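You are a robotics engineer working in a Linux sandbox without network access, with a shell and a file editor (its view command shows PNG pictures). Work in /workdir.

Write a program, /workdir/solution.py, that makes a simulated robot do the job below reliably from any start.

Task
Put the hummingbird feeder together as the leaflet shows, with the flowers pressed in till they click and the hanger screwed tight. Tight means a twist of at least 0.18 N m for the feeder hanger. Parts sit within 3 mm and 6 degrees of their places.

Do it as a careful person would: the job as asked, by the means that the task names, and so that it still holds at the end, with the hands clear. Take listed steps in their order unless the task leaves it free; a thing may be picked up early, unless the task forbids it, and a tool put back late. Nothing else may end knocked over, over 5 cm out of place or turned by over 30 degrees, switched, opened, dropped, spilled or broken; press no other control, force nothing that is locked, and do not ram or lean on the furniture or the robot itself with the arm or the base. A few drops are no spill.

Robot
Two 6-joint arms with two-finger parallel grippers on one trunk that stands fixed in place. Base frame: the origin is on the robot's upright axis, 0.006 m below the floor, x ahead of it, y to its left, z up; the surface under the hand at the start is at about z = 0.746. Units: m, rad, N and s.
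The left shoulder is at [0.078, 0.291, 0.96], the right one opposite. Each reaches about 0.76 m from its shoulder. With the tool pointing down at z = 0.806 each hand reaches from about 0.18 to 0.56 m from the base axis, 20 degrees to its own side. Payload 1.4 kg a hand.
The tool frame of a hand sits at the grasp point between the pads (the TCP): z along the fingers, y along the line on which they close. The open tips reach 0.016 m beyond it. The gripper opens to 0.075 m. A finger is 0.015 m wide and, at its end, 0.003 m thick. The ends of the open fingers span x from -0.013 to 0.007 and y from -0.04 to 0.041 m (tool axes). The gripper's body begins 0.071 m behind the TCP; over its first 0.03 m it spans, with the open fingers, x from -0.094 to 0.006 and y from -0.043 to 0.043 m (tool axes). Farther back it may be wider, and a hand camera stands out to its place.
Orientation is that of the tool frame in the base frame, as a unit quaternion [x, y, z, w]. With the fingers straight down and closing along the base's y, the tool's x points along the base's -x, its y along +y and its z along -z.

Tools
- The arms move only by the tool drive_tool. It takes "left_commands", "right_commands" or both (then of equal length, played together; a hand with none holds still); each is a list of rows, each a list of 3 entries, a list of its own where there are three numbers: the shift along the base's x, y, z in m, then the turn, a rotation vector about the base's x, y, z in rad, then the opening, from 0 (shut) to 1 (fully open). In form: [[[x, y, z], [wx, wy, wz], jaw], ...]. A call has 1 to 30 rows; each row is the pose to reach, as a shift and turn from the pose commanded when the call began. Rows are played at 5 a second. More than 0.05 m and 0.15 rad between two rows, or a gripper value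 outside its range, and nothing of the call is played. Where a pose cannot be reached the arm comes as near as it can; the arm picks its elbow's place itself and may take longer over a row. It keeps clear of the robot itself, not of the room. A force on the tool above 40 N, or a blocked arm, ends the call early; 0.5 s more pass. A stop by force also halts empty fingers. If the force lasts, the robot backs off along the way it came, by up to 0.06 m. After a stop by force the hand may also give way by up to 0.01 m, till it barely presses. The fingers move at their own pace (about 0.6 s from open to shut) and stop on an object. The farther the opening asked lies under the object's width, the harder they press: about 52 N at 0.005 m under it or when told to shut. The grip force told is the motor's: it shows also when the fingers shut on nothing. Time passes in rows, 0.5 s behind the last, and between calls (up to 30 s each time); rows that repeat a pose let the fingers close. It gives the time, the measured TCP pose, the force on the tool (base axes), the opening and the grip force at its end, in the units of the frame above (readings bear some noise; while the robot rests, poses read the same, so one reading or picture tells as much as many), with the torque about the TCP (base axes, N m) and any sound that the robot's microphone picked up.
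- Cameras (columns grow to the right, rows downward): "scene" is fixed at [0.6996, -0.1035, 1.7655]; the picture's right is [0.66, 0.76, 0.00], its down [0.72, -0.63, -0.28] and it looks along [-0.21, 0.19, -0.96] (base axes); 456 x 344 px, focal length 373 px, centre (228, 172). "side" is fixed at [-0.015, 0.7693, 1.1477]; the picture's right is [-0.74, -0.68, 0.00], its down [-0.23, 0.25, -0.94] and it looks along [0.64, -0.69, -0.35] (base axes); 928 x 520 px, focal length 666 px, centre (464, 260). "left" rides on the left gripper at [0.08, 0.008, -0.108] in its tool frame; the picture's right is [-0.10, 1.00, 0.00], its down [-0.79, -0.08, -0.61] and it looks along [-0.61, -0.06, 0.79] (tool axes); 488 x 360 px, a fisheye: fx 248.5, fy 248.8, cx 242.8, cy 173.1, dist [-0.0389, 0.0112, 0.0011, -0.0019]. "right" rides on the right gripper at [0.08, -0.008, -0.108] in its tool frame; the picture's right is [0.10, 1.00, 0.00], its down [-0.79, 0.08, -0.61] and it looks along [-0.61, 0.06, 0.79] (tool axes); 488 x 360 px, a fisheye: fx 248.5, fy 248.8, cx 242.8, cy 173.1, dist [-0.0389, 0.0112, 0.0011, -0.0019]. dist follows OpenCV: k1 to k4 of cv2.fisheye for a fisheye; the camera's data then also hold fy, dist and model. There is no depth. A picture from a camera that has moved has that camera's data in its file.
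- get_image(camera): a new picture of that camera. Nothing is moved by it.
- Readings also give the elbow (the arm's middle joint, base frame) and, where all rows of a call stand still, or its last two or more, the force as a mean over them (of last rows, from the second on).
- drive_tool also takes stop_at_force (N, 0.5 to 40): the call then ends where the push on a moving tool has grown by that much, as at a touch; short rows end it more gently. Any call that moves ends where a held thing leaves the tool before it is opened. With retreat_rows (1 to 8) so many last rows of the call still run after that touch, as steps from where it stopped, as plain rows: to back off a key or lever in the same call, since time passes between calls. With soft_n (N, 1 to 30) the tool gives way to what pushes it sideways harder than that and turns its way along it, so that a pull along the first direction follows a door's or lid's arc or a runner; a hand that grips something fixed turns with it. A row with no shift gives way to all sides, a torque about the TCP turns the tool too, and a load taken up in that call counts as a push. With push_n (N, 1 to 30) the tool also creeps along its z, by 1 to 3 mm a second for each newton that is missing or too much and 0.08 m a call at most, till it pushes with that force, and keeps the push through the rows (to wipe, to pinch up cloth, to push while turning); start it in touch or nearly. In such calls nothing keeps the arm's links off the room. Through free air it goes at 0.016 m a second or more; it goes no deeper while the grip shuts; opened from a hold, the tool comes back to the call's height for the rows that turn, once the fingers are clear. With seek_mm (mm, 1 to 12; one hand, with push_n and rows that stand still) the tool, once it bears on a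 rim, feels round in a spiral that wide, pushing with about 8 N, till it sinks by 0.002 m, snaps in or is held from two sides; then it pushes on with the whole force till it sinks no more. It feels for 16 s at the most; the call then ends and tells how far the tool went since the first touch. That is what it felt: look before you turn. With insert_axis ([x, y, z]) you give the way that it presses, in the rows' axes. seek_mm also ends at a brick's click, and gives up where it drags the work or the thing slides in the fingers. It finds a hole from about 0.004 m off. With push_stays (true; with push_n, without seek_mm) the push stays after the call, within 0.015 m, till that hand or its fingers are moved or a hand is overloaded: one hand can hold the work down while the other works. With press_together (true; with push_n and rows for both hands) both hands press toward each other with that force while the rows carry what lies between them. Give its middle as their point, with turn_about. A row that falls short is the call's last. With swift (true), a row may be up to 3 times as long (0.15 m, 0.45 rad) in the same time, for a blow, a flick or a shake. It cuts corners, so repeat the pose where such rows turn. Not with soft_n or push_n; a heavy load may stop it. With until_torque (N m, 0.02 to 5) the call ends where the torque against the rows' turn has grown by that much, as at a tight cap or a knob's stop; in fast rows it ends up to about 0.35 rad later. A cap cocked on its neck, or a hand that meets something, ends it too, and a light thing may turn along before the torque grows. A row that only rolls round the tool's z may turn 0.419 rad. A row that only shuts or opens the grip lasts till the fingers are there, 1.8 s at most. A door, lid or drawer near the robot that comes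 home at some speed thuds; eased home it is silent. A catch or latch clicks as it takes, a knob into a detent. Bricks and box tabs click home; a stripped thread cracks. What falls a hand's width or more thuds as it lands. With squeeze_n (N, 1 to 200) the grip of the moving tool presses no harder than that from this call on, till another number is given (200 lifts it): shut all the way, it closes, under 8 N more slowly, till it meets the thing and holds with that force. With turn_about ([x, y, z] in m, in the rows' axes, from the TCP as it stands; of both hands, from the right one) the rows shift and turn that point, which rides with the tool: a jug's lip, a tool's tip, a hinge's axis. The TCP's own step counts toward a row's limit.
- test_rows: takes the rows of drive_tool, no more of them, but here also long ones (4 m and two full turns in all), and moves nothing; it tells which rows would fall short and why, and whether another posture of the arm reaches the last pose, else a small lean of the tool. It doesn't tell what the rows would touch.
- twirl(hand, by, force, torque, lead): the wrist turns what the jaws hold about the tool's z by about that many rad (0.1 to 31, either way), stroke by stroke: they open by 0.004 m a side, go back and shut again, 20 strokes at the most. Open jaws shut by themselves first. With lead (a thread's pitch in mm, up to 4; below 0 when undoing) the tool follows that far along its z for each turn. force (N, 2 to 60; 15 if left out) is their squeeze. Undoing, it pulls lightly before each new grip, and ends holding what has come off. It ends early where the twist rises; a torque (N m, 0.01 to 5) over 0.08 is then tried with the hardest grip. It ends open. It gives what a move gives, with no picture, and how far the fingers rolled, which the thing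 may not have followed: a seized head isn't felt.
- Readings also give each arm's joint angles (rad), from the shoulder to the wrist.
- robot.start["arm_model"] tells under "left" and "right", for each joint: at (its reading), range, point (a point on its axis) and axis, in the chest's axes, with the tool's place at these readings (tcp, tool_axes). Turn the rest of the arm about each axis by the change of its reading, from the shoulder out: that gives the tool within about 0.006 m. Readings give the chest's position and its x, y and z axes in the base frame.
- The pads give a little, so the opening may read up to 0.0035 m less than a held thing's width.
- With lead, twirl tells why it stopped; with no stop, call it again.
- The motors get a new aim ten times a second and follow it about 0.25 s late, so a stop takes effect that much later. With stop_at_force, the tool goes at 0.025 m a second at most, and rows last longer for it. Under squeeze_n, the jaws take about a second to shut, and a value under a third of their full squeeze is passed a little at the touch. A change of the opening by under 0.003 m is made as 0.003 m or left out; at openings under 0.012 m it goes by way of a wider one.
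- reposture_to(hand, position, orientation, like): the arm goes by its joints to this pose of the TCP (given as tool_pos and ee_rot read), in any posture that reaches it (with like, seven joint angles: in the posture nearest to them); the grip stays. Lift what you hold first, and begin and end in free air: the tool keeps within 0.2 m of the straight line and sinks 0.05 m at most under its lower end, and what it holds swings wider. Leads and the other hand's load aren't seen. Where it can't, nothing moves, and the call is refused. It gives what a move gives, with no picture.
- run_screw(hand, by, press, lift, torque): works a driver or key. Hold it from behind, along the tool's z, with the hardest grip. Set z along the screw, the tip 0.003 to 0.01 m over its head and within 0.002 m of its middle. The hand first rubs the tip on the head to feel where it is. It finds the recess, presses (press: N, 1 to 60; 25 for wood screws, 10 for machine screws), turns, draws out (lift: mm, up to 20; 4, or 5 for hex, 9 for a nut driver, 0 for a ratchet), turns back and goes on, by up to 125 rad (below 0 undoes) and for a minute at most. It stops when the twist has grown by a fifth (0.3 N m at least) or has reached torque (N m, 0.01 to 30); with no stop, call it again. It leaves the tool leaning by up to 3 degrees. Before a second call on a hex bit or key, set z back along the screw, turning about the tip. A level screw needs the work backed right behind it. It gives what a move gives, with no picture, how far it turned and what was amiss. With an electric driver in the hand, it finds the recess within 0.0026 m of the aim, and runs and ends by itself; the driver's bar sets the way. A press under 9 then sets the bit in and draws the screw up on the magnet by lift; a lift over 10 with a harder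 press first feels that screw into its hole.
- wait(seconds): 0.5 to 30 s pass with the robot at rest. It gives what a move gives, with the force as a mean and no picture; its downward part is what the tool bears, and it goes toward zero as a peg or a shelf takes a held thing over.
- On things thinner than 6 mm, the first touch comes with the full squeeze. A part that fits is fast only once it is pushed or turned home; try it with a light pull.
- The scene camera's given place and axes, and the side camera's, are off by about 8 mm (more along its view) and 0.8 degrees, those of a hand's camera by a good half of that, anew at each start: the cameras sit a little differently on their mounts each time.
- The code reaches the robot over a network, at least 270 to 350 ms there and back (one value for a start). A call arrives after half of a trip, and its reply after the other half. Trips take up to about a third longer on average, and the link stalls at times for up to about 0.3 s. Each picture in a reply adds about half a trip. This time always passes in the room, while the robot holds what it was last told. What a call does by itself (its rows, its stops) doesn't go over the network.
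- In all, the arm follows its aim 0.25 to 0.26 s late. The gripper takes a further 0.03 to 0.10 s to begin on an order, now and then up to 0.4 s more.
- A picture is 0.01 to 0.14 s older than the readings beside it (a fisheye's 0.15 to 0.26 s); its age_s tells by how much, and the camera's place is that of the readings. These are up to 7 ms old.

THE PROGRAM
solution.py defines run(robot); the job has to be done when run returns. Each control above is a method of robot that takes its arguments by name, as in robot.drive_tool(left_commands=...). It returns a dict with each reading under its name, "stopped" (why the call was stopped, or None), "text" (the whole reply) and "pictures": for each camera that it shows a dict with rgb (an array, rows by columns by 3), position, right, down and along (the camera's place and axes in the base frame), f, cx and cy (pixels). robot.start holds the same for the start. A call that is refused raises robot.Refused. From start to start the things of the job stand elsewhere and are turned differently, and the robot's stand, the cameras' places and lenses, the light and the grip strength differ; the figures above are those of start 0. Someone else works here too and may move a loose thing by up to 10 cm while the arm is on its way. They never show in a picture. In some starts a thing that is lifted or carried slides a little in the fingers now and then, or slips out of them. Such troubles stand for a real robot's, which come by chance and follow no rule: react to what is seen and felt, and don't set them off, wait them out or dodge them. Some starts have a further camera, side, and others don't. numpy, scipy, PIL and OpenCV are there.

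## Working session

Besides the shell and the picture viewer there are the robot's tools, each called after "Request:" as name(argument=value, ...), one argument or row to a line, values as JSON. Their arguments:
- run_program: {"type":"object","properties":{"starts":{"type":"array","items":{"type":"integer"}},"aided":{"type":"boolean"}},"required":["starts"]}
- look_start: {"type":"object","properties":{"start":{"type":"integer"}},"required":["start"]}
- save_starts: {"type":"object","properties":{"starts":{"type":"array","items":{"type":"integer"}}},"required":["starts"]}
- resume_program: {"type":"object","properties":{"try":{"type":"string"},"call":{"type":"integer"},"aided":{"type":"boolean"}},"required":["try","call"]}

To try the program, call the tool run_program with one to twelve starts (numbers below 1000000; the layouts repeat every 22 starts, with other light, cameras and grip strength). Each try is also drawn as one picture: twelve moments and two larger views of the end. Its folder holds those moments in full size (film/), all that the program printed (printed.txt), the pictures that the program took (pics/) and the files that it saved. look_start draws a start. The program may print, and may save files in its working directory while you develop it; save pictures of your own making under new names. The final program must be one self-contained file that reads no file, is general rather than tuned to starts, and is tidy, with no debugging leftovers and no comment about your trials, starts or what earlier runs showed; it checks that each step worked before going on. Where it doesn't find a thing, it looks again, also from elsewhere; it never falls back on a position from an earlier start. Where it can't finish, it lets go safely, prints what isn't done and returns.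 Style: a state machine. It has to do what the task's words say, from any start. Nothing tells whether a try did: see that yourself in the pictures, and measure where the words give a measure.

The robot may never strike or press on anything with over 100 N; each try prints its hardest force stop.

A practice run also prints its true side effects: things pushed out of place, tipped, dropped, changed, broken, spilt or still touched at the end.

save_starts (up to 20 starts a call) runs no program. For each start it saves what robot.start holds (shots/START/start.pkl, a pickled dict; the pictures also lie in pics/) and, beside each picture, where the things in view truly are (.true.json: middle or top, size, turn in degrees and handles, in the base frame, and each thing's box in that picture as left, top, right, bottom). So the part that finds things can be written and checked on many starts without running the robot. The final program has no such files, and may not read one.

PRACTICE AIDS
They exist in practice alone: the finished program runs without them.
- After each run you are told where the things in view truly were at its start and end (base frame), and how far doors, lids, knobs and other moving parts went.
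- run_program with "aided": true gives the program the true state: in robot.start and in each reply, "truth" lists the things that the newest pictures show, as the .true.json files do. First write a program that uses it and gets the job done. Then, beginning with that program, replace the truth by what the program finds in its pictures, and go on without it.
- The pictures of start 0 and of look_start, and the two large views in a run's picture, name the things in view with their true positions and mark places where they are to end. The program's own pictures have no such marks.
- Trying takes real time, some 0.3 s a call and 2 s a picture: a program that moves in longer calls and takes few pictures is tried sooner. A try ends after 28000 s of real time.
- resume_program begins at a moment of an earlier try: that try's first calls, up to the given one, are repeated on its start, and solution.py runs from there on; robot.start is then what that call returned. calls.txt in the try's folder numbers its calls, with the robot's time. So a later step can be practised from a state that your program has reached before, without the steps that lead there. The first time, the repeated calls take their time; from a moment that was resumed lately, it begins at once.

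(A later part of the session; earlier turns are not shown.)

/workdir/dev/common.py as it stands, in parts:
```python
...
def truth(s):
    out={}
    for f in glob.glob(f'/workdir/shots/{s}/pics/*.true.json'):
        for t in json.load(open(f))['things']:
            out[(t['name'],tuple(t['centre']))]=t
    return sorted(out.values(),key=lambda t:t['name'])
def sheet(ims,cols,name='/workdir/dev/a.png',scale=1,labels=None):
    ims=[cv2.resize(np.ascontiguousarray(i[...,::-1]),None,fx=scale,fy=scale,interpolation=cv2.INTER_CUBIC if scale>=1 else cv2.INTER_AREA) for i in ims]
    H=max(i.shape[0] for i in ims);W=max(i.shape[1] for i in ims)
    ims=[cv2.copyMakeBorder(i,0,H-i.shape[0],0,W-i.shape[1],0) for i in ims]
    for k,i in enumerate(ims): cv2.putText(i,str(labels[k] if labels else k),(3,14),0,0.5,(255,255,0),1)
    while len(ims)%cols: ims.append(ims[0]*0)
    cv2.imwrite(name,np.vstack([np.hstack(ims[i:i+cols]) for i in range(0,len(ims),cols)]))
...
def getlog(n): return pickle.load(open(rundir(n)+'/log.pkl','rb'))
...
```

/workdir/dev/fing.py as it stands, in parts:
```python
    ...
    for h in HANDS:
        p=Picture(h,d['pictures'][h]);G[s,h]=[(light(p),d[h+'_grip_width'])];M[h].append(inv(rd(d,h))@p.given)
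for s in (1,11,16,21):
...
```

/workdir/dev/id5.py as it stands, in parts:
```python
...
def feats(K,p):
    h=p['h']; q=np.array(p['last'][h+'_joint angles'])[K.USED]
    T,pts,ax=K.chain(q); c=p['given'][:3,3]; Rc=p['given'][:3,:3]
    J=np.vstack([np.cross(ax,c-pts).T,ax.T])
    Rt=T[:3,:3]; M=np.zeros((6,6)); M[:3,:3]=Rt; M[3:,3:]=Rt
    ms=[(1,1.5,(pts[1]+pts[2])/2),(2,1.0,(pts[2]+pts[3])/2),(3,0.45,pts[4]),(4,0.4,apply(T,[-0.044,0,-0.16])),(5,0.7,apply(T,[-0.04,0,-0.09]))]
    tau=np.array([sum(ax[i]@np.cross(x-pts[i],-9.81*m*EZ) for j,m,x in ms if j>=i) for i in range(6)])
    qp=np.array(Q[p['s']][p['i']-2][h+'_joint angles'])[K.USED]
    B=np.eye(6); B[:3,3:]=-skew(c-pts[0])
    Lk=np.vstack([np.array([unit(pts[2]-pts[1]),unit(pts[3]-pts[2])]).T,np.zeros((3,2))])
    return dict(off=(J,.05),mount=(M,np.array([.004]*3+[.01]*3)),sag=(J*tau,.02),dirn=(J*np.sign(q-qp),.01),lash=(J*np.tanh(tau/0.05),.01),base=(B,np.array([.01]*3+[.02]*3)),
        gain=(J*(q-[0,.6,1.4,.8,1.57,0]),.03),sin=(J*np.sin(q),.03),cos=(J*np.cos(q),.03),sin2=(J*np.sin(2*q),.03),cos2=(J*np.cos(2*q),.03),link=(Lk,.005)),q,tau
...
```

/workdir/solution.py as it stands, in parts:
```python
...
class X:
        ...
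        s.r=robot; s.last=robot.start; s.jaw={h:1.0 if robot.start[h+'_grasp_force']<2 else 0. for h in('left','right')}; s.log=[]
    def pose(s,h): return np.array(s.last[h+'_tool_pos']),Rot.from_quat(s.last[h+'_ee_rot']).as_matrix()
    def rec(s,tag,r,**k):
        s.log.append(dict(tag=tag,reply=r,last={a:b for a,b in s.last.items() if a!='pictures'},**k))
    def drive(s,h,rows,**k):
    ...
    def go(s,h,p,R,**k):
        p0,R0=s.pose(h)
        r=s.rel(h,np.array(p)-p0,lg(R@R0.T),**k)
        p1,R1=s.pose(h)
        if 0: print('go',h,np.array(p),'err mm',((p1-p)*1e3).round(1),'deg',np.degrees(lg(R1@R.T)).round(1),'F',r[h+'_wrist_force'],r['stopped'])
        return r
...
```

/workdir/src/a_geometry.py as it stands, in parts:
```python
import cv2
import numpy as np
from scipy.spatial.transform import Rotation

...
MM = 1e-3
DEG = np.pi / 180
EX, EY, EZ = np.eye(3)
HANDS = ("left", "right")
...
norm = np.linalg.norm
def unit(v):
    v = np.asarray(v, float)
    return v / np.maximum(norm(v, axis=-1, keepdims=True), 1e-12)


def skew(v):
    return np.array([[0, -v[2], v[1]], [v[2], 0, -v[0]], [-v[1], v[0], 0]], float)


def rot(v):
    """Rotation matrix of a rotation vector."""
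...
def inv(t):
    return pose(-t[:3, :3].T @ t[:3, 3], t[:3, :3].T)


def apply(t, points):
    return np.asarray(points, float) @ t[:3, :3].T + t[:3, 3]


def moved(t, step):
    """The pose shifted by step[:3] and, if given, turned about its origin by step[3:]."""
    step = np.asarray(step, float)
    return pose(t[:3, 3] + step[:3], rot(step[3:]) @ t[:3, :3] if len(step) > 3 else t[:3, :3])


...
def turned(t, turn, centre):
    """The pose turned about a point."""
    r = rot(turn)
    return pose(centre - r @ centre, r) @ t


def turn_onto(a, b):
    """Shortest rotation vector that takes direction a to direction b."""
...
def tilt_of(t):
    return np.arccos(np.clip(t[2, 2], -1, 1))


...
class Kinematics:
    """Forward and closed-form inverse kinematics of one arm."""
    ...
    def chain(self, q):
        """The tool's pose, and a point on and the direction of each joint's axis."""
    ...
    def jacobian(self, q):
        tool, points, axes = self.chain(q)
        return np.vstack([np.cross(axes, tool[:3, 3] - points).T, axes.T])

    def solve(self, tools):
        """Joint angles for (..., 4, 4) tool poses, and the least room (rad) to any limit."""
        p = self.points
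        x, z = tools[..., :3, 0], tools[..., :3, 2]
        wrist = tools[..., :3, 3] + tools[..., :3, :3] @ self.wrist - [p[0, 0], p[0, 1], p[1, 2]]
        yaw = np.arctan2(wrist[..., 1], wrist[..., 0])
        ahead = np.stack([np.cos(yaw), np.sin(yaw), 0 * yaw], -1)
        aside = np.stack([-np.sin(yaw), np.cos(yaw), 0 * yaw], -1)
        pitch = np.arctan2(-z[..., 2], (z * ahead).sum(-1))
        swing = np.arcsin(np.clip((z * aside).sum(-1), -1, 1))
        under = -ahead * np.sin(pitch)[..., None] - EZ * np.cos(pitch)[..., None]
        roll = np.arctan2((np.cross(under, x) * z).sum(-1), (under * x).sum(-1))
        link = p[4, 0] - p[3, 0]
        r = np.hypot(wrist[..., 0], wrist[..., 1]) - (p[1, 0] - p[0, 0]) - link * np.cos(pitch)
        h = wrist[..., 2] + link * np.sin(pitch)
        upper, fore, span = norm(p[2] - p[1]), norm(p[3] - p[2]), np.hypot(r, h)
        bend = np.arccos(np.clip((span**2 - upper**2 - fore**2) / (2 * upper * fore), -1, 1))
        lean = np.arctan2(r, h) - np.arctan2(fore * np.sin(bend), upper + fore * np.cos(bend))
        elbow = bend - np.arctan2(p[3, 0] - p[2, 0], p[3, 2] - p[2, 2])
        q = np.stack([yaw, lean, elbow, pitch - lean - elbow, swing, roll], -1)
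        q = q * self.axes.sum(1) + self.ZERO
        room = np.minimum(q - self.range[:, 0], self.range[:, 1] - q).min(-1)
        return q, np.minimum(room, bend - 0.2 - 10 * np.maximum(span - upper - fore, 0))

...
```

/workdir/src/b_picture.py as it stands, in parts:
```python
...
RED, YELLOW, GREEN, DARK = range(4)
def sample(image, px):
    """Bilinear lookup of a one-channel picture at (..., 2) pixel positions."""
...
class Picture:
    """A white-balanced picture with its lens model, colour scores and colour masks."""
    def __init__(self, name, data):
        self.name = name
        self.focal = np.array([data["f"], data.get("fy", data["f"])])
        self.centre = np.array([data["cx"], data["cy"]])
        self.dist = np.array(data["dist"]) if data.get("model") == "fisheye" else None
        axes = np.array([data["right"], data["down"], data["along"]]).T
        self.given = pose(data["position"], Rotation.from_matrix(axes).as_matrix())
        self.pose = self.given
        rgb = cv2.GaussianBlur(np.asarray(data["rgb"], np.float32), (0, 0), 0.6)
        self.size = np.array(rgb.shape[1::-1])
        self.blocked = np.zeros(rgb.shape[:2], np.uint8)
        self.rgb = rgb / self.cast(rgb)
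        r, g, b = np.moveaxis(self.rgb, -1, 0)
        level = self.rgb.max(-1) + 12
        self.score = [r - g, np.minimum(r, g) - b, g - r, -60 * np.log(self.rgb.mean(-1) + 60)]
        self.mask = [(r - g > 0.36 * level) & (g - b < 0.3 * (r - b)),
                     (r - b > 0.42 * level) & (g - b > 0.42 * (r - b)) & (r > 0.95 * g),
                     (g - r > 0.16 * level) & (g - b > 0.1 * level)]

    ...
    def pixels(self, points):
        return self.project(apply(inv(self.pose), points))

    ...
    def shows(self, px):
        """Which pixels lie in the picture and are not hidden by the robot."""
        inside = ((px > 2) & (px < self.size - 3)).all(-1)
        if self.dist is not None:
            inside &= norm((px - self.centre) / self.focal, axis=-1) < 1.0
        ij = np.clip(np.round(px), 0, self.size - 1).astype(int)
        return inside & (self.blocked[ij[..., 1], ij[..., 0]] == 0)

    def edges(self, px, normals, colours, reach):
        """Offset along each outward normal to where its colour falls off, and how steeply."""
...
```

```bash
cd /workdir
cp src/c_shapes.py dev/c_shapes_old.py
cat > src/c_shapes.py <<'E'
# ---------------------------------------------------------------------------
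# Shapes (a part's origin is the middle of its underside, its z is its axis)
# ---------------------------------------------------------------------------
def circle(radius, z, count=24, centre=(0, 0)):
    """Points on a level circle that is given in mm."""
    a = np.arange(count) * 2 * np.pi / count
    return np.stack([centre[0] + radius * np.cos(a), centre[1] + radius * np.sin(a), z + 0 * a], 1) * MM


def lathe(profile, count=24, centre=(0, 0)):
    """Corners of a turned solid, from (radius, height) pairs in mm."""
    return np.vstack([circle(r, z, count, centre) for r, z in profile])


def box(xs, ys, zs):
    """Corners of a box whose spans are given in mm."""
    return np.array([[x, y, z] for x in xs for y in ys for z in zs]) * MM


def bar(a, b, radius):
    """Corners of a round bar between two points; the radius is in mm."""
    end = circle(radius, 0, 8) @ rot(turn_onto(EZ, b - a)).T
    return np.vstack([a + end, b + end])


def along(corners, spacing):
    """Evenly spaced points on a closed polygon, and the direction there."""
    sides = np.roll(corners, -1, 0) - corners
    ends = np.cumsum(norm(sides, axis=1))
    count = int(np.clip(ends[-1] / spacing, 8, 120))
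    at = (np.arange(count) + 0.5) * ends[-1] / count
    side = np.searchsorted(ends, at)
    direction = unit(sides[side])
    return corners[side] + sides[side] - direction * (ends[side] - at)[:, None], direction


class Hull:
    """A convex solid, for lines of sight and clearances."""

    def __init__(self, corners):
        self.corners = corners
        self.planes = np.unique(ConvexHull(corners).equations.round(6), axis=0)
        self.centre = (corners.max(0) + corners.min(0)) / 2
        self.radius = norm(corners - self.centre, axis=1).max()

    def heights(self, points):
        return points @ self.planes[:, :3].T + self.planes[:, 3]

    def distance(self, points):
        return self.heights(points).max(-1)

    def hides(self, eye, points, margin):
        """Which points lie behind the solid, grown by the margin, as seen from the eye."""
        a, b = self.heights(eye) - margin, self.heights(points) - margin
        share = a / np.where(a == b, 1e-12, a - b)
        enter = np.where(a > 0, np.where(b > 0, 2, share), 0).max(-1)
        leave = np.where((a <= 0) & (b > 0), share, 1).min(-1)
        return enter < leave


class Shape:
    """A kind of part: how it looks, what room it takes and how it can rest on the table.

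    lit and shaded: (colour, corners) of convex solids; from above, the lit ones stand out
    against the shaded ones.  wires: (colour, closed polygon, radius).  holes: (colour, rim,
    +1 in an upper face or -1 in a lower one).  bulk: corners of the solids that take up room.
    fold: how often the look repeats in a turn (0: round).  rests: tilts at which it can lie.
    """

    def __init__(self, name, colour, fold, rests, bulk, lit, shaded=(), wires=(), holes=()):
        self.name, self.colour, self.fold = name, colour, fold
        self.rests = [tilt * DEG for tilt in rests]
        self.lit, self.shaded, self.wires, self.holes = list(lit), list(shaded), wires, holes
        self.hulls = [Hull(corners) for corners in bulk]
        self.points = np.vstack(bulk + [along(wire, 6 * MM)[0] for _, wire, _ in wires])
        self.radius, self.height = norm(self.points[:, :2], axis=1).max(), self.points[:, 2].max()
        self.middle = EZ * self.height / 2

    def outline(self, eye, focal):
        """Outline points seen from the eye, their outward directions and their colours."""
        view = rot(turn_onto(EZ, self.middle - eye))
        pixel = norm(self.middle - eye) / focal

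        def flat(points):
            p = (points - eye) @ view
            return p[:, :2] / np.maximum(p[:, 2:], 1e-3)

        def rim(corners, spacing):
            points, tangent = along(corners, spacing * pixel)
            return points, unit(np.cross(tangent, points - eye))

        pieces, areas = [], []
        for i, (colour, corners) in enumerate(self.lit + self.shaded):
            layer = 1 if i < len(self.lit) or eye[2] < self.height else 0
            xy = flat(corners)
            order = cv2.convexHull(xy.astype(np.float32), returnPoints=False)[:, 0]
            areas.append((colour, layer, xy[order]))
            pieces.append(rim(corners[order], 2) + (colour, layer))
        for colour, corners, radius in self.wires:
            points, out = rim(corners, 3)
            pieces += [(points + s * radius * out, s * out, colour, 1) for s in (1, -1)]
        for colour, corners, side in self.holes:
            if side * unit(eye - corners[0])[2] > 0.2:
                pieces.append(rim(corners[::side], 1.5) + (colour, 2))
        points, out = (np.vstack([p[i] for p in pieces]) for i in (0, 1))
        colours, layers = (np.concatenate([np.full(len(p[0]), p[i]) for p in pieces]) for i in (2, 3))
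        beside = points + 1.5 * pixel * out
        probes = np.stack([flat(beside), flat(points - 2.5 * pixel * out)])
        keep = np.ones(len(points), bool)
        for colour, layer, polygon in areas:
            inward = (np.roll(polygon, -1, 0) - polygon)[:, ::-1] * [-1, 1]
            outer, inner = (probes @ inward.T >= (polygon * inward).sum(1)).all(-1)
            keep &= ~((colours == colour) & ((outer & (layers <= layer)) | (inner & (layers < layer))))
        for hull in self.hulls:
            keep &= ~hull.hides(eye, beside, -0.8 * MM)
        return points[keep], out[keep], colours[keep]

    def resting(self, xy, table, tilt, heading=0.0):
        """The pose in which it lies on the table with its middle over xy."""
        axes = rot(EZ * heading) @ rot(EX * tilt)
        origin = np.asarray(xy)[:2] - (axes @ self.middle)[:2]
        return pose(np.r_[origin, table - (self.points @ axes[2]).min()], axes)


PERCH_RADIUS, PERCH_Z = 90, 21
PORTS = circle(45, 11, 5)
EYE = circle(10.5, 0)[:, [0, 2, 1]] + EZ * 61.5 * MM
PETAL = [(5.1 * np.cos(a * DEG), 21.5 + 1.5 * np.sin(a * DEG)) for a in (-65, -30, 0, 30, 65)]

DISH = Shape(
    "dish", RED, 4, [0],
    bulk=[lathe([(57, 0), (68, 30)], 48), lathe([(5, 30), (5, 69)], 12), lathe([(2.5, 69), (2.5, 81)], 8)],
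    lit=[(YELLOW, lathe([(2.4, 69), (2.4, 80), (1.5, 81)], 12))]
    + [(RED, bar(0.74 * end, end, 2.3)) for end in circle(PERCH_RADIUS, PERCH_Z, 4)],
    wires=[(RED, circle(PERCH_RADIUS, PERCH_Z), 2.6 * MM)])
COVER = Shape(
    "cover", RED, 5, [0],
    bulk=[lathe([(62, 0), (68, 8), (68, 11), (55, 11), (42, 11), (28, 11)], 48), lathe([(15, 11), (15, 31)])],
    lit=[(RED, lathe([(68, 9), (68, 11)], 72)), (RED, lathe([(15, 11), (15, 31)]))],
    holes=[(RED, port + circle(4.0, 0, 16), 1) for port in PORTS] + [(RED, circle(5.3, 31, 16), 1)])
FLOWER = Shape(
    "flower", YELLOW, 5, [0, 180, 73],
    bulk=[lathe([(3.7, 0), (3.7, 8)], 12), lathe([(8, 8), (8, 21)], 12)],
    lit=[(YELLOW, lathe(PETAL, 16, c / MM)) for c in circle(7.2, 0, 5)],
    shaded=[(YELLOW, lathe([(3, 0), (3.7, 1), (3.7, 8)], 16)), (YELLOW, lathe([(8, 8), (8, 21)]))],
    holes=[(YELLOW, circle(2.2, 22, 10), 1)], brim=lathe([(12, 21), (12, 23)]))
GUARD = Shape(
    "ant guard", GREEN, 0, [0, 180, 90],
    bulk=[lathe([(24, 0), (24, 16), (12, 16)], 32)],
    lit=[(GREEN, lathe([(23.8, 0.5), (23.8, 16)], 40))],
    holes=[(GREEN, circle(5.3, 16, 16), 1), (GREEN, circle(5.3, 0, 16), -1)])
HANGER = Shape(
    "hanger", YELLOW, 2, [0, 102],
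    bulk=[lathe([(14, 0), (14, 17)]), lathe([(2.5, 17), (2.5, 34), (2.5, 50)], 8)],
    lit=[(YELLOW, lathe([(13.2, 0), (13.8, 0.7), (13.8, 16.3), (13.2, 17)], 32)),
         (YELLOW, lathe([(2.5, 17), (2.5, 51)], 12))],
    wires=[(YELLOW, EYE, 2 * MM)], holes=[(YELLOW, circle(3, 0, 12), -1)],
    brim=np.vstack([EYE * 1.19 - EZ * 11.7 * MM + EY * y * MM for y in (-2, 2)]))


class Gripper:
    """The gripper's solids and its fingers' outline in the tool frame, at one opening."""

    name, fold, middle = "gripper", 0, np.zeros(3)
    EDGE = np.array([[-58, 0.8, -46.5], [-16.2, 0.2, 1.7], [-3.7, 0.1, 14.9], [6.2, 0.3, 15.8],
                     [6.8, 2.7, 15.5], [6.6, 7.6, -11.5], [6.3, 23.0, -47.7]]) * MM
    TIP = np.array([[7, 0, 16], [7, 2.7, 16], [-3, 0, 16], [-3, 2.7, 16],
                    [7, 0, -11.5], [7, 7.6, -11.5], [-28, 0, -11.5], [-24, 7.6, -11.5]]) * MM
    ROOT = np.vstack([TIP[4:], box((7, -60), (0, 24), (-48,)), box((7, -82), (0, 24), (-58, -72))])
    BODY = [Hull(box((-94, 6), (-52, 52), (-71, -110))),
            Hull(lathe([(32, -110), (32, -200)], 12, (-44, 0))),
            Hull(bar(np.array([-20, 0, -118]) * MM, np.array([87, 0, -118]) * MM, 6)),
            Hull(np.vstack([box((71, 103), (-20, 20), (-118,)), box((87,), (-20, 20), (-102, -134))]))]

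    def __init__(self, width):
        self.width = width
        self.fingers = [Hull((corners + EY * width / 2) * [1, side, 1])
                        for corners in (self.TIP, self.ROOT) for side in (1, -1)]
        self.hulls = self.fingers + self.BODY
        self.points = np.vstack([hull.corners for hull in self.hulls])

    def outline(self, eye, focal):
        points, out = [], []
        for side in (1, -1):
            edge = (self.EDGE + EY * self.width / 2) * [1, side, 1]
            for a, b, count in zip(edge, edge[1:], (7, 8, 4, 2, 9, 10)):
                p = np.linspace(a, b, count + 2)[1:-1]
                points.append(p)
                out.append(side * unit(np.cross(b - a, p - eye)))
        points = np.vstack(points)
        return points, np.vstack(out), np.full(len(points), DARK)


E
python3 - <<'E'
s=open('/workdir/src/c_shapes.py').read()
s=s.replace("shaded=(), wires=(), holes=()):","shaded=(), wires=(), holes=(),\n                 brim=np.zeros((0, 3))):")
s=s.replace("np.vstack(bulk + [along(wire, 6 * MM)[0] for _, wire, _ in wires])","np.vstack(bulk + [brim])")
s=s.replace("bulk: corners of the solids that take up room.\n","bulk: corners of the solids that block the view.\n    brim: points on its thin outer pieces.\n")
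s=s.replace("2.6 * MM)])\n","2.6 * MM)],\n    brim=lathe([(PERCH_RADIUS + 3, PERCH_Z), (PERCH_RADIUS, PERCH_Z + 3)], 96))\n")
open('/workdir/src/c_shapes.py','w').write(s)
s=open('/workdir/src/a_geometry.py').read()
s=s.replace("from scipy.spatial.transform","from scipy.spatial import ConvexHull\nfrom scipy.spatial.transform")
open('/workdir/src/a_geometry.py','w').write(s)
s=open('/workdir/src/b_picture.py').read()
s=s.replace("        self.blocked = np.zeros(rgb.shape[:2], np.uint8)\n","")
s=s.replace("""        ij = np.clip(np.round(px), 0, self.size - 1).astype(int)
        return inside & (self.blocked[ij[..., 1], ij[..., 0]] == 0)
""","        return inside\n").replace(" and are not hidden by the robot","")
open('/workdir/src/b_picture.py','w').write(s)
E
cat > src/d_fit.py <<'E'
# ---------------------------------------------------------------------------
# Fitting a shape's outline to a picture
# ---------------------------------------------------------------------------
class Trace:
    """The visible outline of a shape at a pose, in a picture."""

    def __init__(self, picture, shape, at, hidden):
        eye = picture.pose[:3, 3]
        points, out, colours = shape.outline(apply(inv(at), eye), picture.focal[0])
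        points, out = apply(at, points), out @ at[:3, :3].T
        px = picture.pixels(points)
        keep = picture.shows(px)
        keep[keep] = ~hidden(points[keep])
        self.share = keep.mean() if len(keep) else 0.0
        self.points, out, self.colours, self.px = points[keep], out[keep], colours[keep], px[keep]
        shift = np.stack([picture.pixels(self.points + 1e-5 * e) - self.px for e in np.eye(3)], -1) * 1e5
        tangent = np.einsum("nij,nj->ni", shift, np.cross(self.points - eye, out))
        self.normals = unit(tangent[:, ::-1] * [1, -1])
        lever = self.points - apply(at, shape.middle)
        self.motion = np.concatenate([shift, np.cross(lever[:, None], shift)], -1)   # pixels per step

    def __len__(self):
        return len(self.px)


class Fit:
    """The step (shift, and turn about its middle) that lays a shape on its edges in a picture.

    spread is the step's covariance beforehand.  information and pull are what the edges
    say about the step; support is the share of the visible outline that found its edge.
    """

    def __init__(self, picture, shape, at, spread, hidden):
        self.picture, self.shape, self.start, self.spread = picture, shape, at, spread
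        self.step, self.pose = np.zeros(6), at
        self.support, self.surprise = 0.0, 0.0
        self.trace = Trace(picture, shape, at, hidden)
        self.share = self.trace.share
        if len(self.trace) < 10:
            return
        self.search()
        reach = np.sqrt(np.einsum("nij,jk,nik->n", self.trace.motion, spread, self.trace.motion).max())
        for reach in (6, 4, 3, 2, 2) if reach > 5 else (3, 2, 2):
            self.trace = Trace(picture, shape, self.pose, hidden)
            if len(self.trace) < 10:
                self.support = 0.0
                return
            self.refine(reach)

    def take(self, step):
        self.step = step
        self.pose = moved(turned(self.start, step[3:], apply(self.start, self.shape.middle)), step[:3])

    def search(self):
        """Try all likely shifts across the picture."""
        trace, some = self.trace, slice(None, None, 1 + len(self.trace) // 90)
        mean = trace.motion.mean(0)
        across = mean @ self.spread @ mean.T
        span = np.minimum(3.5 * np.sqrt(np.diag(across)), 60) // 1.5
        shifts = 1.5 * np.stack(np.meshgrid(*(np.arange(-s, s + 1) for s in span)), -1).reshape(-1, 2)
        scaled = shifts @ np.linalg.inv(across)
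        cost = (scaled * shifts).sum(1)
        steps = scaled[cost < 13] @ mean @ self.spread
        px = trace.px[some] + np.einsum("nij,kj->kni", trace.motion[some], steps)
        total = -0.015 * px.shape[1] * cost[cost < 13]
        for colour in np.unique(trace.colours[some]):
            mine = trace.colours[some] == colour
            image, out = self.picture.score[colour], 1.5 * trace.normals[some][mine]
            total += np.tanh((sample(image, px[:, mine] - out) - sample(image, px[:, mine] + out)) / 30).sum(1)
        self.take(steps[total.argmax()])

    def refine(self, reach):
        trace = self.trace
        offset, strength = self.picture.edges(trace.px, trace.normals, trace.colours, reach)
        found = strength > np.maximum(2.5, 0.12 * np.percentile(strength, 75))
        rows = np.einsum("ni,nij->nj", trace.normals, trace.motion)
        offset = offset + rows @ self.step
        step, swell = self.step, 0.0                 # swell: blur moves all edges in or out alike
        for _ in range(3):
            miss = offset - rows @ step - swell
            weight = found / (1 + (miss / (0.3 * reach))**2) * min(1, 60 / len(trace)) / 0.5**2
            total, mixed = weight.sum() + 1 / 0.25**2, weight @ rows
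            self.information = rows.T @ (rows * weight[:, None]) - np.outer(mixed, mixed) / total
            self.pull = rows.T @ (weight * offset) - mixed * (weight @ offset) / total
            force = np.linalg.solve(np.eye(6) + self.information @ self.spread, self.pull)
            step = self.spread @ force
            swell = weight @ (offset - rows @ step) / total
        self.take(step)
        self.miss, self.swell = offset - rows @ step - swell, swell
        self.surprise = step @ force
        self.support = (found * np.exp(-0.5 * (self.miss / 0.7)**2)).mean()


E
cat > src/e_world.py <<'E'
# ---------------------------------------------------------------------------
# What is known about the arms, the cameras and the parts (one Kalman filter)
# ---------------------------------------------------------------------------
def lever(offset):
    """Carries a step (shift, turn) from one point to another that lies at the offset."""
    out = np.eye(6)
    out[:3, 3:] = -skew(offset)
    return out


def spread_of(shift, turn, axes=np.eye(3)):
    """Covariance of a step from deviations in mm and degrees along the given axes."""
    both = np.kron(np.eye(2), axes) * np.r_[np.multiply(shift, MM), np.multiply(turn, DEG)]
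    return both @ both.T


class Arm:
    """One arm's readings, and the model of how its true pose differs from them."""

    # Joint offsets, base shift and lean, sag, play in the joints, camera mount.
    MEAN = np.r_[0, 8, 8, 0, 0, 0,   0, 0, -2, 0, -21,   0.5, 0, 8,   [0] * 12] * 1e-3
    PLAY = np.array([0.9, 0.5, 0.6, 1.2, 1.5, 2.5]) * 1e-3
    DEVIATION = np.r_[12, 15, 15, 50, 50, 50,   10, 4, 4, 4, 12,   0.5, 1, 5,   PLAY * 1e3,
                      5, 4, 5, 6, 6, 6] * 1e-3
    OFFSET, BASE, SAG, LOOSE, MOUNT = (slice(a, b) for a, b in ((0, 6), (6, 11), (11, 14), (14, 20), (20, 26)))

    def __init__(self, name, start, index):
        self.name, self.index = name, index
        self.kinematics = Kinematics(start, name)
        self.errors = self.MEAN.copy()
        self.joints, self.backlash = np.array(start[name + "_joint angles"])[Kinematics.USED], 0.0
        self.read(start)
        self.given_mount = inv(self.reading) @ Picture(name, start["pictures"][name]).given

    def read(self, reply):
        """Takes in new readings and returns how far each joint has turned."""
        name = self.name
        self.reading = pose(reply[name + "_tool_pos"], Rotation.from_quat(reply[name + "_ee_rot"]).as_matrix())
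        self.width = reply[name + "_grip_width"]
        self.force = np.array(reply.get(name + "_mean force", reply[name + "_wrist_force"]))
        self.moment = np.array(reply[name + "_moment"])
        turn = np.array(reply[name + "_joint angles"])[Kinematics.USED] - self.joints
        self.joints = self.joints + turn
        self.backlash = np.clip(self.backlash - turn[0], -0.002, 0.002)
        return turn

    @property
    def mount(self):
        return moved(self.given_mount, self.errors[self.MOUNT])

    @property
    def stand(self):
        """The error in the place of the arm's base."""
        base = self.errors[self.BASE]
        return moved(turned(np.eye(4), np.r_[base[3:], 0], self.kinematics.base), base[:3])

    def model(self, reading, joints):
        """The true tool pose for these readings, and its change with each error term."""
        tool, points, axes = self.kinematics.chain(joints)
        weights = [(1, 15, points[1:3].mean(0)), (2, 10, points[2:4].mean(0)), (3, 4.5, points[4]),
                   (4, 4, apply(tool, [-0.044, 0, -0.16])), (5, 7, apply(tool, [-0.04, 0, -0.09]))]
        load = sum(-w * np.cross(axes, at - points)[:, 2] * (np.arange(6) <= j) for j, w, at in weights)
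        sag = load[:, None] * np.array([[0, 1, 0, 0, 0, 0], [0, 0, 1, 0, 0, 0], [0, 0, 0, 1, 1, 1]]).T
        hang = np.tanh(load / 0.05) * [0, 0, 0, 0.0022, 0.0017, 0.003] + self.backlash * np.eye(6)[0]
        e = self.errors
        true_joints = joints + e[self.OFFSET] + sag @ e[self.SAG] + e[self.LOOSE] + hang
        true = self.stand @ self.kinematics.chain(true_joints)[0] @ inv(tool) @ reading
        by_joint = self.kinematics.jacobian(true_joints)
        by_base = lever(true[:3, 3] - self.kinematics.base)[:, :5]
        return true, np.hstack([by_joint, by_base, by_joint @ sag, by_joint, np.zeros((6, 6))])

    @property
    def tool(self):
        return self.model(self.reading, self.joints)[0]

    def reading_for(self, tool):
        """The reading at which the tool truly has this pose."""
        reading = tool @ inv(self.tool) @ self.reading
        for _ in range(3):
            reading = tool @ inv(self.model(reading, self.kinematics.solve(reading)[0])[0]) @ reading
        return reading

    def posture(self, tools):
        """Joint readings for true tool poses, and the least room to any limit."""
        return self.kinematics.solve(inv(self.stand) @ tools, self.errors[self.OFFSET])

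    def links(self, joints):
        """Ends and radius (mm) of the upper arm, the forearm, the wrist link and its motor."""
        tool, p, axes = self.kinematics.chain(joints + self.errors[self.OFFSET])
        p, wrist = apply(self.stand, p), apply(self.stand @ tool, self.kinematics.wrist)
        motor = wrist + 1.9 * (p[4] - wrist)
        return [(p[1], p[2], 48), (p[2], p[3], 45), (p[3], wrist, 42), (wrist, motor, 34)]


class Part:
    """A part; its pose is relative to its holder: the table (None), an arm or another part."""

    def __init__(self, shape, at, index):
        self.shape, self.local, self.index = shape, at, index
        self.holder = None
        self.spin_known = False
        self.sightings = 0

    def rides_on(self, holder):
        return self.holder is holder or (isinstance(self.holder, Part) and self.holder.rides_on(holder))


class World:
    """Estimates the arms' and cameras' errors, the table's height and the parts' poses."""

    def __init__(self, start):
        self.covariance = np.zeros((0, 0))
        self.arms = {hand: Arm(hand, start, self.grow(Arm.DEVIATION)) for hand in HANDS}
        self.stands = {name: (np.zeros(6), self.grow([0.012] * 3 + [0.012] * 3))
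                       for name in start["pictures"] if name not in HANDS}
        self.table, self.table_index = 0.74, self.grow([0.012])
        self.parts = []

    def grow(self, deviations):
        count = len(self.covariance)
        self.covariance = np.pad(self.covariance, (0, len(deviations)))
        self.covariance[count:, count:] = np.diag(np.square(deviations))
        return np.arange(count, len(self.covariance))

    def blank(self, rows=6):
        return np.zeros((rows, len(self.covariance)))

    def read(self, reply):
        for arm in self.arms.values():
            keep, index = np.exp(-np.abs(arm.read(reply)) / 0.05 - 0.1), arm.index[Arm.LOOSE]
            arm.errors[Arm.LOOSE] *= keep
            self.covariance[index] *= keep[:, None]
            self.covariance[:, index] *= keep
            self.covariance[index, index] += (1 - keep**2) * Arm.PLAY**2

    def frame(self, thing):
        """The pose of an arm's tool or of a part, and its change with the filter's state."""
        change = self.blank()
        if thing is None:
            return np.eye(4), change
        if isinstance(thing, Arm):
            at, change[:, thing.index] = thing.model(thing.reading, thing.joints)
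            return at, change
        return self.carried(thing.holder, thing.local, thing.index)

    def carried(self, holder, local, index):
        base, change = self.frame(holder)
        change = lever(base[:3, :3] @ local[:3, 3]) @ change
        change[:, index] += np.kron(np.eye(2), base[:3, :3])
        return base @ local, change

    def pose(self, thing):
        return self.frame(thing)[0]

    def middle(self, part):
        return apply(self.pose(part), part.shape.middle)

    def aim(self, picture):
        """Gives the picture its camera's true pose; returns that pose's change with the state."""
        if picture.name in self.arms:
            arm = self.arms[picture.name]
            picture.pose, change = self.carried(arm, arm.mount, arm.index[Arm.MOUNT])
        else:
            error, index = self.stands[picture.name]
            picture.pose, change = moved(picture.given, error), self.blank()
            change[:, index] = np.eye(6)
        return change

    def learn(self, rows, information, pull):
        """Kalman update from evidence, in information form, about rows @ state."""
        cross = self.covariance @ rows.T
        gain = cross @ np.linalg.inv(np.eye(len(rows)) + information @ rows @ cross)
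        step = gain @ pull
        self.covariance -= gain @ information @ cross.T
        self.covariance = (self.covariance + self.covariance.T) / 2
        self.table += step[self.table_index[0]]
        for arm in self.arms.values():
            arm.errors += step[arm.index]
        for error, index in self.stands.values():
            error += step[index]
        for part in self.parts:
            part.local = moved(part.local, step[part.index])

    def assume(self, rows, misses, deviations):
        weights = 1 / np.square(deviations)
        self.learn(np.atleast_2d(rows), np.diag(weights), weights * misses)

    def reset(self, part, holder, local, spread):
        """Forgets all about a part's pose and starts again from this one."""
        part.holder, part.local = holder, local
        self.covariance[part.index] = 0
        self.covariance[:, part.index] = 0
        self.covariance[np.ix_(part.index, part.index)] = spread

    def loosen(self, part, spread):
        """Allows for an unknown step (base axes, about its middle) of the part on its holder."""
        into = (np.kron(np.eye(2), self.pose(part.holder)[:3, :3].T)
                @ lever(self.pose(part)[:3, 3] - self.middle(part)))
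        self.covariance[np.ix_(part.index, part.index)] += into @ spread @ into.T

    def add(self, shape, at, doubt=15):
        part = Part(shape, at, self.grow([0] * 6))
        self.parts.append(part)
        self.put_on_table(part, at, doubt)
        return part

    def put_on_table(self, part, at, doubt):
        self.reset(part, None, at, spread_of([doubt] * 3, [10] * 3))
        part.spin_known = part.shape is HANGER and tilt_of(at) > 1
        self.settle(part)

    def settle(self, part):
        """Uses that the part lies on the table, in the nearest of its resting tilts."""
        for _ in range(2):
            at, change = self.frame(part)
            tilt = min(part.shape.rests, key=lambda rest: abs(rest - tilt_of(at)))
            up = EZ * np.cos(tilt) + unit(at[2, :3] * [part.shape is not HANGER, 1, 0]) * np.sin(tilt)
            rows, misses = change[3:5], turn_onto(at[:3, :3] @ up, EZ)[:2]
            if np.sin(tilt) > 0.1 and part.shape is not HANGER:      # free to roll
                hinge = unit(np.cross(EZ, at[:3, 2]))[None, :2]
                rows, misses = hinge @ rows, hinge @ misses
            self.assume(rows, misses, np.full(len(rows), 0.015 if np.sin(tilt) > 0.1 else 0.001))
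            at, change = self.frame(part)
            change[2, self.table_index] -= 1
            self.assume(change[2], self.table - (part.shape.points @ up).min() - at[2, 3], [0.3 * MM])

    def attach(self, part, holder):
        """From now on the part moves with this holder."""
        at, change = self.frame(part)
        base, base_change = self.frame(holder)
        transfer = np.eye(len(self.covariance))
        transfer[part.index] = (np.kron(np.eye(2), base[:3, :3].T)
                                @ (change - lever(at[:3, 3] - base[:3, 3]) @ base_change))
        self.covariance = transfer @ self.covariance @ transfer.T
        part.holder, part.local = holder, inv(base) @ at

    def screen(self, picture, subject=None):
        """A test of which points the robot and the other parts hide from the camera."""
        eye, solids = picture.pose[:3, 3], []
        for part in self.parts:
            if part is not subject:
                solids.append((inv(self.pose(part)), part.shape.screens, 0.5 * MM))
        for arm in self.arms.values():
            own, into = arm.name == picture.name, inv(arm.tool)
            if arm is not subject:
                held = isinstance(subject, Part) and subject.holder is arm
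                gripper = gripper_at(arm.width + (6 * MM if held else 0))
                solids.append((into, gripper.hulls[:-2] if own else gripper.hulls, (1 if own else 2) * MM))
            if not own:
                solids.append((np.eye(4), [Hull(bar(*link)) for link in arm.links(arm.joints)], 0))

        def hidden(points):
            out = np.zeros(len(points), bool)
            for into, hulls, margin in solids:
                a, b = apply(into, eye), apply(into, points)
                for hull in hulls:
                    out |= hull.hides(a, b, margin)
            return out
        return hidden

    def relative(self, picture, thing, middle):
        """A thing's pose, and how its place before the camera changes with the state."""
        camera = self.aim(picture)
        at, change = self.frame(thing)
        middle = apply(at, middle)
        return at, lever(middle - at[:3, 3]) @ change - lever(middle - picture.pose[:3, 3]) @ camera

    def match(self, picture, part, extra=0.0):
        """Fits a part to the picture, without learning from it yet."""
        shape = part.shape
        at, rows = self.relative(picture, part, shape.middle)
        spread, hidden = rows @ self.covariance @ rows.T + extra, self.screen(picture, part)
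        count = 1 if part.spin_known or not shape.fold else {DISH: 12, COVER: 8}.get(shape, 4)
        spins = [pose(axes=rot(EZ * 2 * np.pi * i / count / max(shape.fold, 1))) for i in range(count)]
        fits = sorted((Fit(picture, shape, at @ spin, spread, hidden) for spin in spins), key=lambda f: -f.support)
        fits[0].lead = fits[0].support - fits[-1].support
        return fits[0]

    def accept(self, part, fit):
        part.local = inv(self.pose(part.holder)) @ fit.start
        _, rows = self.relative(fit.picture, part, part.shape.middle)
        self.learn(rows, fit.information, fit.pull)
        part.sightings += 1
        if not part.spin_known:
            part.spin_known = len(fit.trace) > 35 and fit.share > 0.5 and fit.picture.name in HANDS
            self.loosen(part, spread_of([0] * 3, [0, 0, 3 if part.spin_known else 8], self.pose(part)[:3, :3]))

    def see_fingers(self, picture):
        """Finds the camera's place on the gripper from the outline of the fingers."""
        arm = self.arms[picture.name]
        at, rows = self.relative(picture, arm, Gripper.middle)
        fit = Fit(picture, gripper_at(arm.width), at, rows @ self.covariance @ rows.T, self.screen(picture, arm))
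        if fit.support > 0.6 and fit.surprise < 30:
            self.learn(rows, fit.information, fit.pull)
        return fit

    def see(self, picture):
        """Learns from every part that the picture shows where it is expected; returns the fits."""
        if picture.name in self.arms:
            arm = self.arms[picture.name]
            arm.reading = picture.given @ inv(arm.given_mount)
        self.aim(picture)

        def size(part):
            return part.shape.radius / norm(self.middle(part) - picture.pose[:3, 3]) * picture.focal[0]

        fits = {}
        for part in sorted((p for p in self.parts if size(p) > 7), key=size, reverse=True):
            fit = fits[part] = self.match(picture, part)
            if fit.good:
                self.accept(part, fit)
        self.aim(picture)
        return fits


E
python3 - <<'E'
s=open('/workdir/src/a_geometry.py').read()
s=s.replace("def solve(self, tools):","def solve(self, tools, offsets=0.0):").replace("q = q * self.axes.sum(1) + self.ZERO","q = q * self.axes.sum(1) + self.ZERO - offsets")
s=s.replace("import cv2\n","from functools import lru_cache\n\nimport cv2\n")
open('/workdir/src/a_geometry.py','w').write(s)
s=open('/workdir/src/c_shapes.py').read()
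s+='''@lru_cache(maxsize=None)
def gripper_by_tenths(tenths):
    return Gripper(tenths * 0.1 * MM)


def gripper_at(width):
    return gripper_by_tenths(round(width / (0.1 * MM)))


'''
s=s.replace("        self.points = np.vstack(bulk + [brim])\n","        self.screens = self.hulls + ([Hull(brim)] if shaded else [])\n        self.points = np.vstack(bulk + [brim])\n")
open('/workdir/src/c_shapes.py','w').write(s)
s=open('/workdir/src/d_fit.py').read()
s=s.replace("    def take(self, step):","""    @property
    def good(self):
        return self.support > 0.6 and self.surprise < 25 and self.share > 0.3

    def take(self, step):""")
open('/workdir/src/d_fit.py','w').write(s)
E
cat > dev/lib.py <<'E'
import os
os.environ['OMP_NUM_THREADS']='1';os.environ['OPENBLAS_NUM_THREADS']='1'
from common import *
for f in sorted(glob.glob('/workdir/src/*.py')): exec(compile(open(f).read(),f,'exec'))
exec(open('/workdir/dev/aid.py').read())
E
cat > dev/aid.py <<'E'
KIND={'feeder dish':DISH,'feeder cover':COVER,'feeder flower':FLOWER,'ant guard':GUARD,'feeder hanger':HANGER}
def true_pose(t):
    R=rot(EZ*t['yaw']*DEG)@rot(EX*t['tilt']*DEG)
    return pose(np.array(t['centre'])-R@KIND[t['name']].middle,R)
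def draw(pic,items,S=3):
    im=cv2.resize(np.clip(pic.rgb,0,255).astype(np.uint8),None,fx=S,fy=S,interpolation=cv2.INTER_CUBIC)
    for px,col in items:
        for u in px: cv2.circle(im,tuple(int(v) for v in np.round(((u+0.5)*S-0.5)*16)),12,col,-1,cv2.LINE_AA,4)
    return im
E
cat > dev/t_world.py <<'E'
from lib import *
import sys,time
for s in map(int,sys.argv[1:]):
    L=getlog(f'004_start{s}'); st=L[0]['reply']; W=World(st); rng=np.random.default_rng(0); TT={}
    for t in truth(s):
        if t['tilt']==73: continue
        TT[W.add(KIND[t['name']],moved(true_pose(t),np.r_[rng.normal(size=2)*.006,0,0,0,rng.uniform(0,6)*(t['tilt']==0)]))]=t
    n=0;t0=time.time();stat={}
    for l in L[1:]:
        if l['tag']=='drive': W.read(l['reply']); continue
        pic=Picture(l['cam'],l['reply']['pictures'][l['cam']])
        if l.get('finger') and W.arms[pic.name].width>0.02: f=W.see_fingers(pic); print('fing',round(f.support,2),round(f.surprise,1),W.arms[pic.name].errors[20:]*1e3) if n in(2,71) else 0
        F=W.see(pic); n+=1
        for p,f in F.items():
            if f.share>0.3 and f.support>0: stat.setdefault(p.shape.name,[]).append((f.support,f.surprise,f.good,f.swell))
        if n in(1,3,10,20,71,73,139):
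            e=np.array([W.middle(p)-t['centre'] for p,t in TT.items()])*1e3
            print(n,pic.name,' '.join(f'{p.shape.name[0]}:{f.support:.2f}/{f.surprise:.0f}' for p,f in F.items() if f.share>0.3),'| mean',e.mean(0).round(1),'sd',e.std(0).round(1))
    print('s/pic',(time.time()-t0)/n)
    for k,v in stat.items(): v=np.array(v);print(k,len(v),'support',np.percentile(v[:,0],[5,50]),'surprise',np.percentile(v[:,1],[50,95]),v[:,2].mean().round(2),'swell',v[:,3].mean().round(2),v[:,3].std().round(2))
E
cd dev; python3 t_world.py 1 > o1.txt & python3 t_world.py 21; wait; cat o1.txt
```

```text
1 scene d:0.96/2 c:0.97/0 a:0.94/0 | mean [-1.2 -0.3 -1. ] sd [6.3 3.1 0.2]
fing 0.5 4.2 [0. 0. 0. 0. 0. 0.]
3 left d:0.84/3 a:0.88/2 f:0.74/5 | mean [-0.1 -0.4  0.5] sd [3.8 2.1 0.2]
10 left d:0.91/9 a:0.80/1 f:0.93/0 f:0.74/4 | mean [ 2.  -0.  -2.6] sd [2.3 1.5 0.3]
20 left d:0.83/2 c:0.97/2 a:0.00/0 f:0.78/2 | mean [ 2.4  0.4 -2.9] sd [2.3 1.7 0.3]
71 left d:0.85/1 c:0.94/0 a:0.84/1 f:0.76/1 | mean [ 2.6  1.2 -2.1] sd [2.4 2.1 0.3]
fing 0.81 4.3 [7.443  2.1667 5.8488 1.4476 3.6436 0.4319]
73 right d:0.87/3 c:0.76/1 f:0.79/0 h:0.64/1 a:0.66/0 f:0.56/1 f:0.65/0 | mean [ 0.8  2.4 -2.3] sd [1.4 0.9 0.3]
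139 right d:0.78/3 c:0.74/1 a:0.72/1 f:0.87/0 f:0.63/0 | mean [ 0.6  3.3 -1.1] sd [1.8 1.2 0.3]
s/pic 0.15723330463681903
dish 138 support [0.7262 0.8229] surprise [1.1885 6.3195] 1.0 swell 0.14 0.14
cover 104 support [0.6918 0.8639] surprise [0.772  4.0864] 0.98 swell -0.2 0.09
ant guard 115 support [0.6073 0.7969] surprise [0.5814 2.4915] 0.96 swell -0.25 0.15
flower 277 support [0.5625 0.7416] surprise [0.6396 3.8625] 0.9 swell 0.03 0.12
hanger 31 support [0.563  0.6427] surprise [0.9885 4.074 ] 0.71 swell -0.04 0.17
1 scene d:0.95/2 c:0.96/7 a:0.91/0 | mean [-1.  -0.5  0.1] sd [6.4 3.  0.2]
fing 0.79 1.0 [ 2.031   1.4894 -2.0884 -2.2003 -1.9466  3.2615]
3 left d:0.86/3 c:0.96/2 a:0.70/3 h:0.57/0 | mean [ 0.8 -4.3  0.8] sd [3.3 1.8 0.2]
10 left a:0.77/2 h:0.63/0 f:0.72/4 f:0.57/1 | mean [ 0.1 -3.5 -0.2] sd [3.  0.8 0.2]
20 left d:0.82/2 a:0.84/2 h:0.70/3 f:0.68/1 | mean [-0.5 -4.  -1.9] sd [1.2 0.9 0.2]
71 left d:0.82/0 c:0.93/0 a:0.80/0 | mean [-0.7 -3.8 -2.7] sd [1.3 0.8 0.2]
fing 0.77 3.0 [-1.8787 -2.4737  2.5187  0.7401  8.834  -0.1805]
73 right d:0.85/1 c:0.84/0 a:0.78/0 h:0.66/1 f:0.88/1 | mean [-1.  -2.6 -3. ] sd [1.3 0.8 0.2]
139 right d:0.82/2 c:0.78/1 f:0.65/0 | mean [-1.  -3.1 -2.8] sd [1.5 0.7 0.1]
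s/pic 0.1446292213031224
dish 138 support [0.736  0.8267] surprise [1.2645 7.5351] 1.0 swell 0.18 0.11
cover 113 support [0.7781 0.9337] surprise [0.6631 4.5637] 1.0 swell -0.15 0.07
ant guard 69 support [0.6735 0.7891] surprise [0.8857 4.7879] 1.0 swell -0.37 0.16
hanger 96 support [0.5097 0.6527] surprise [0.6223 3.4257] 0.72 swell -0.14 0.24
flower 185 support [0.5286 0.7194] surprise [0.4257 3.3948] 0.84 swell -0.03 0.08
```

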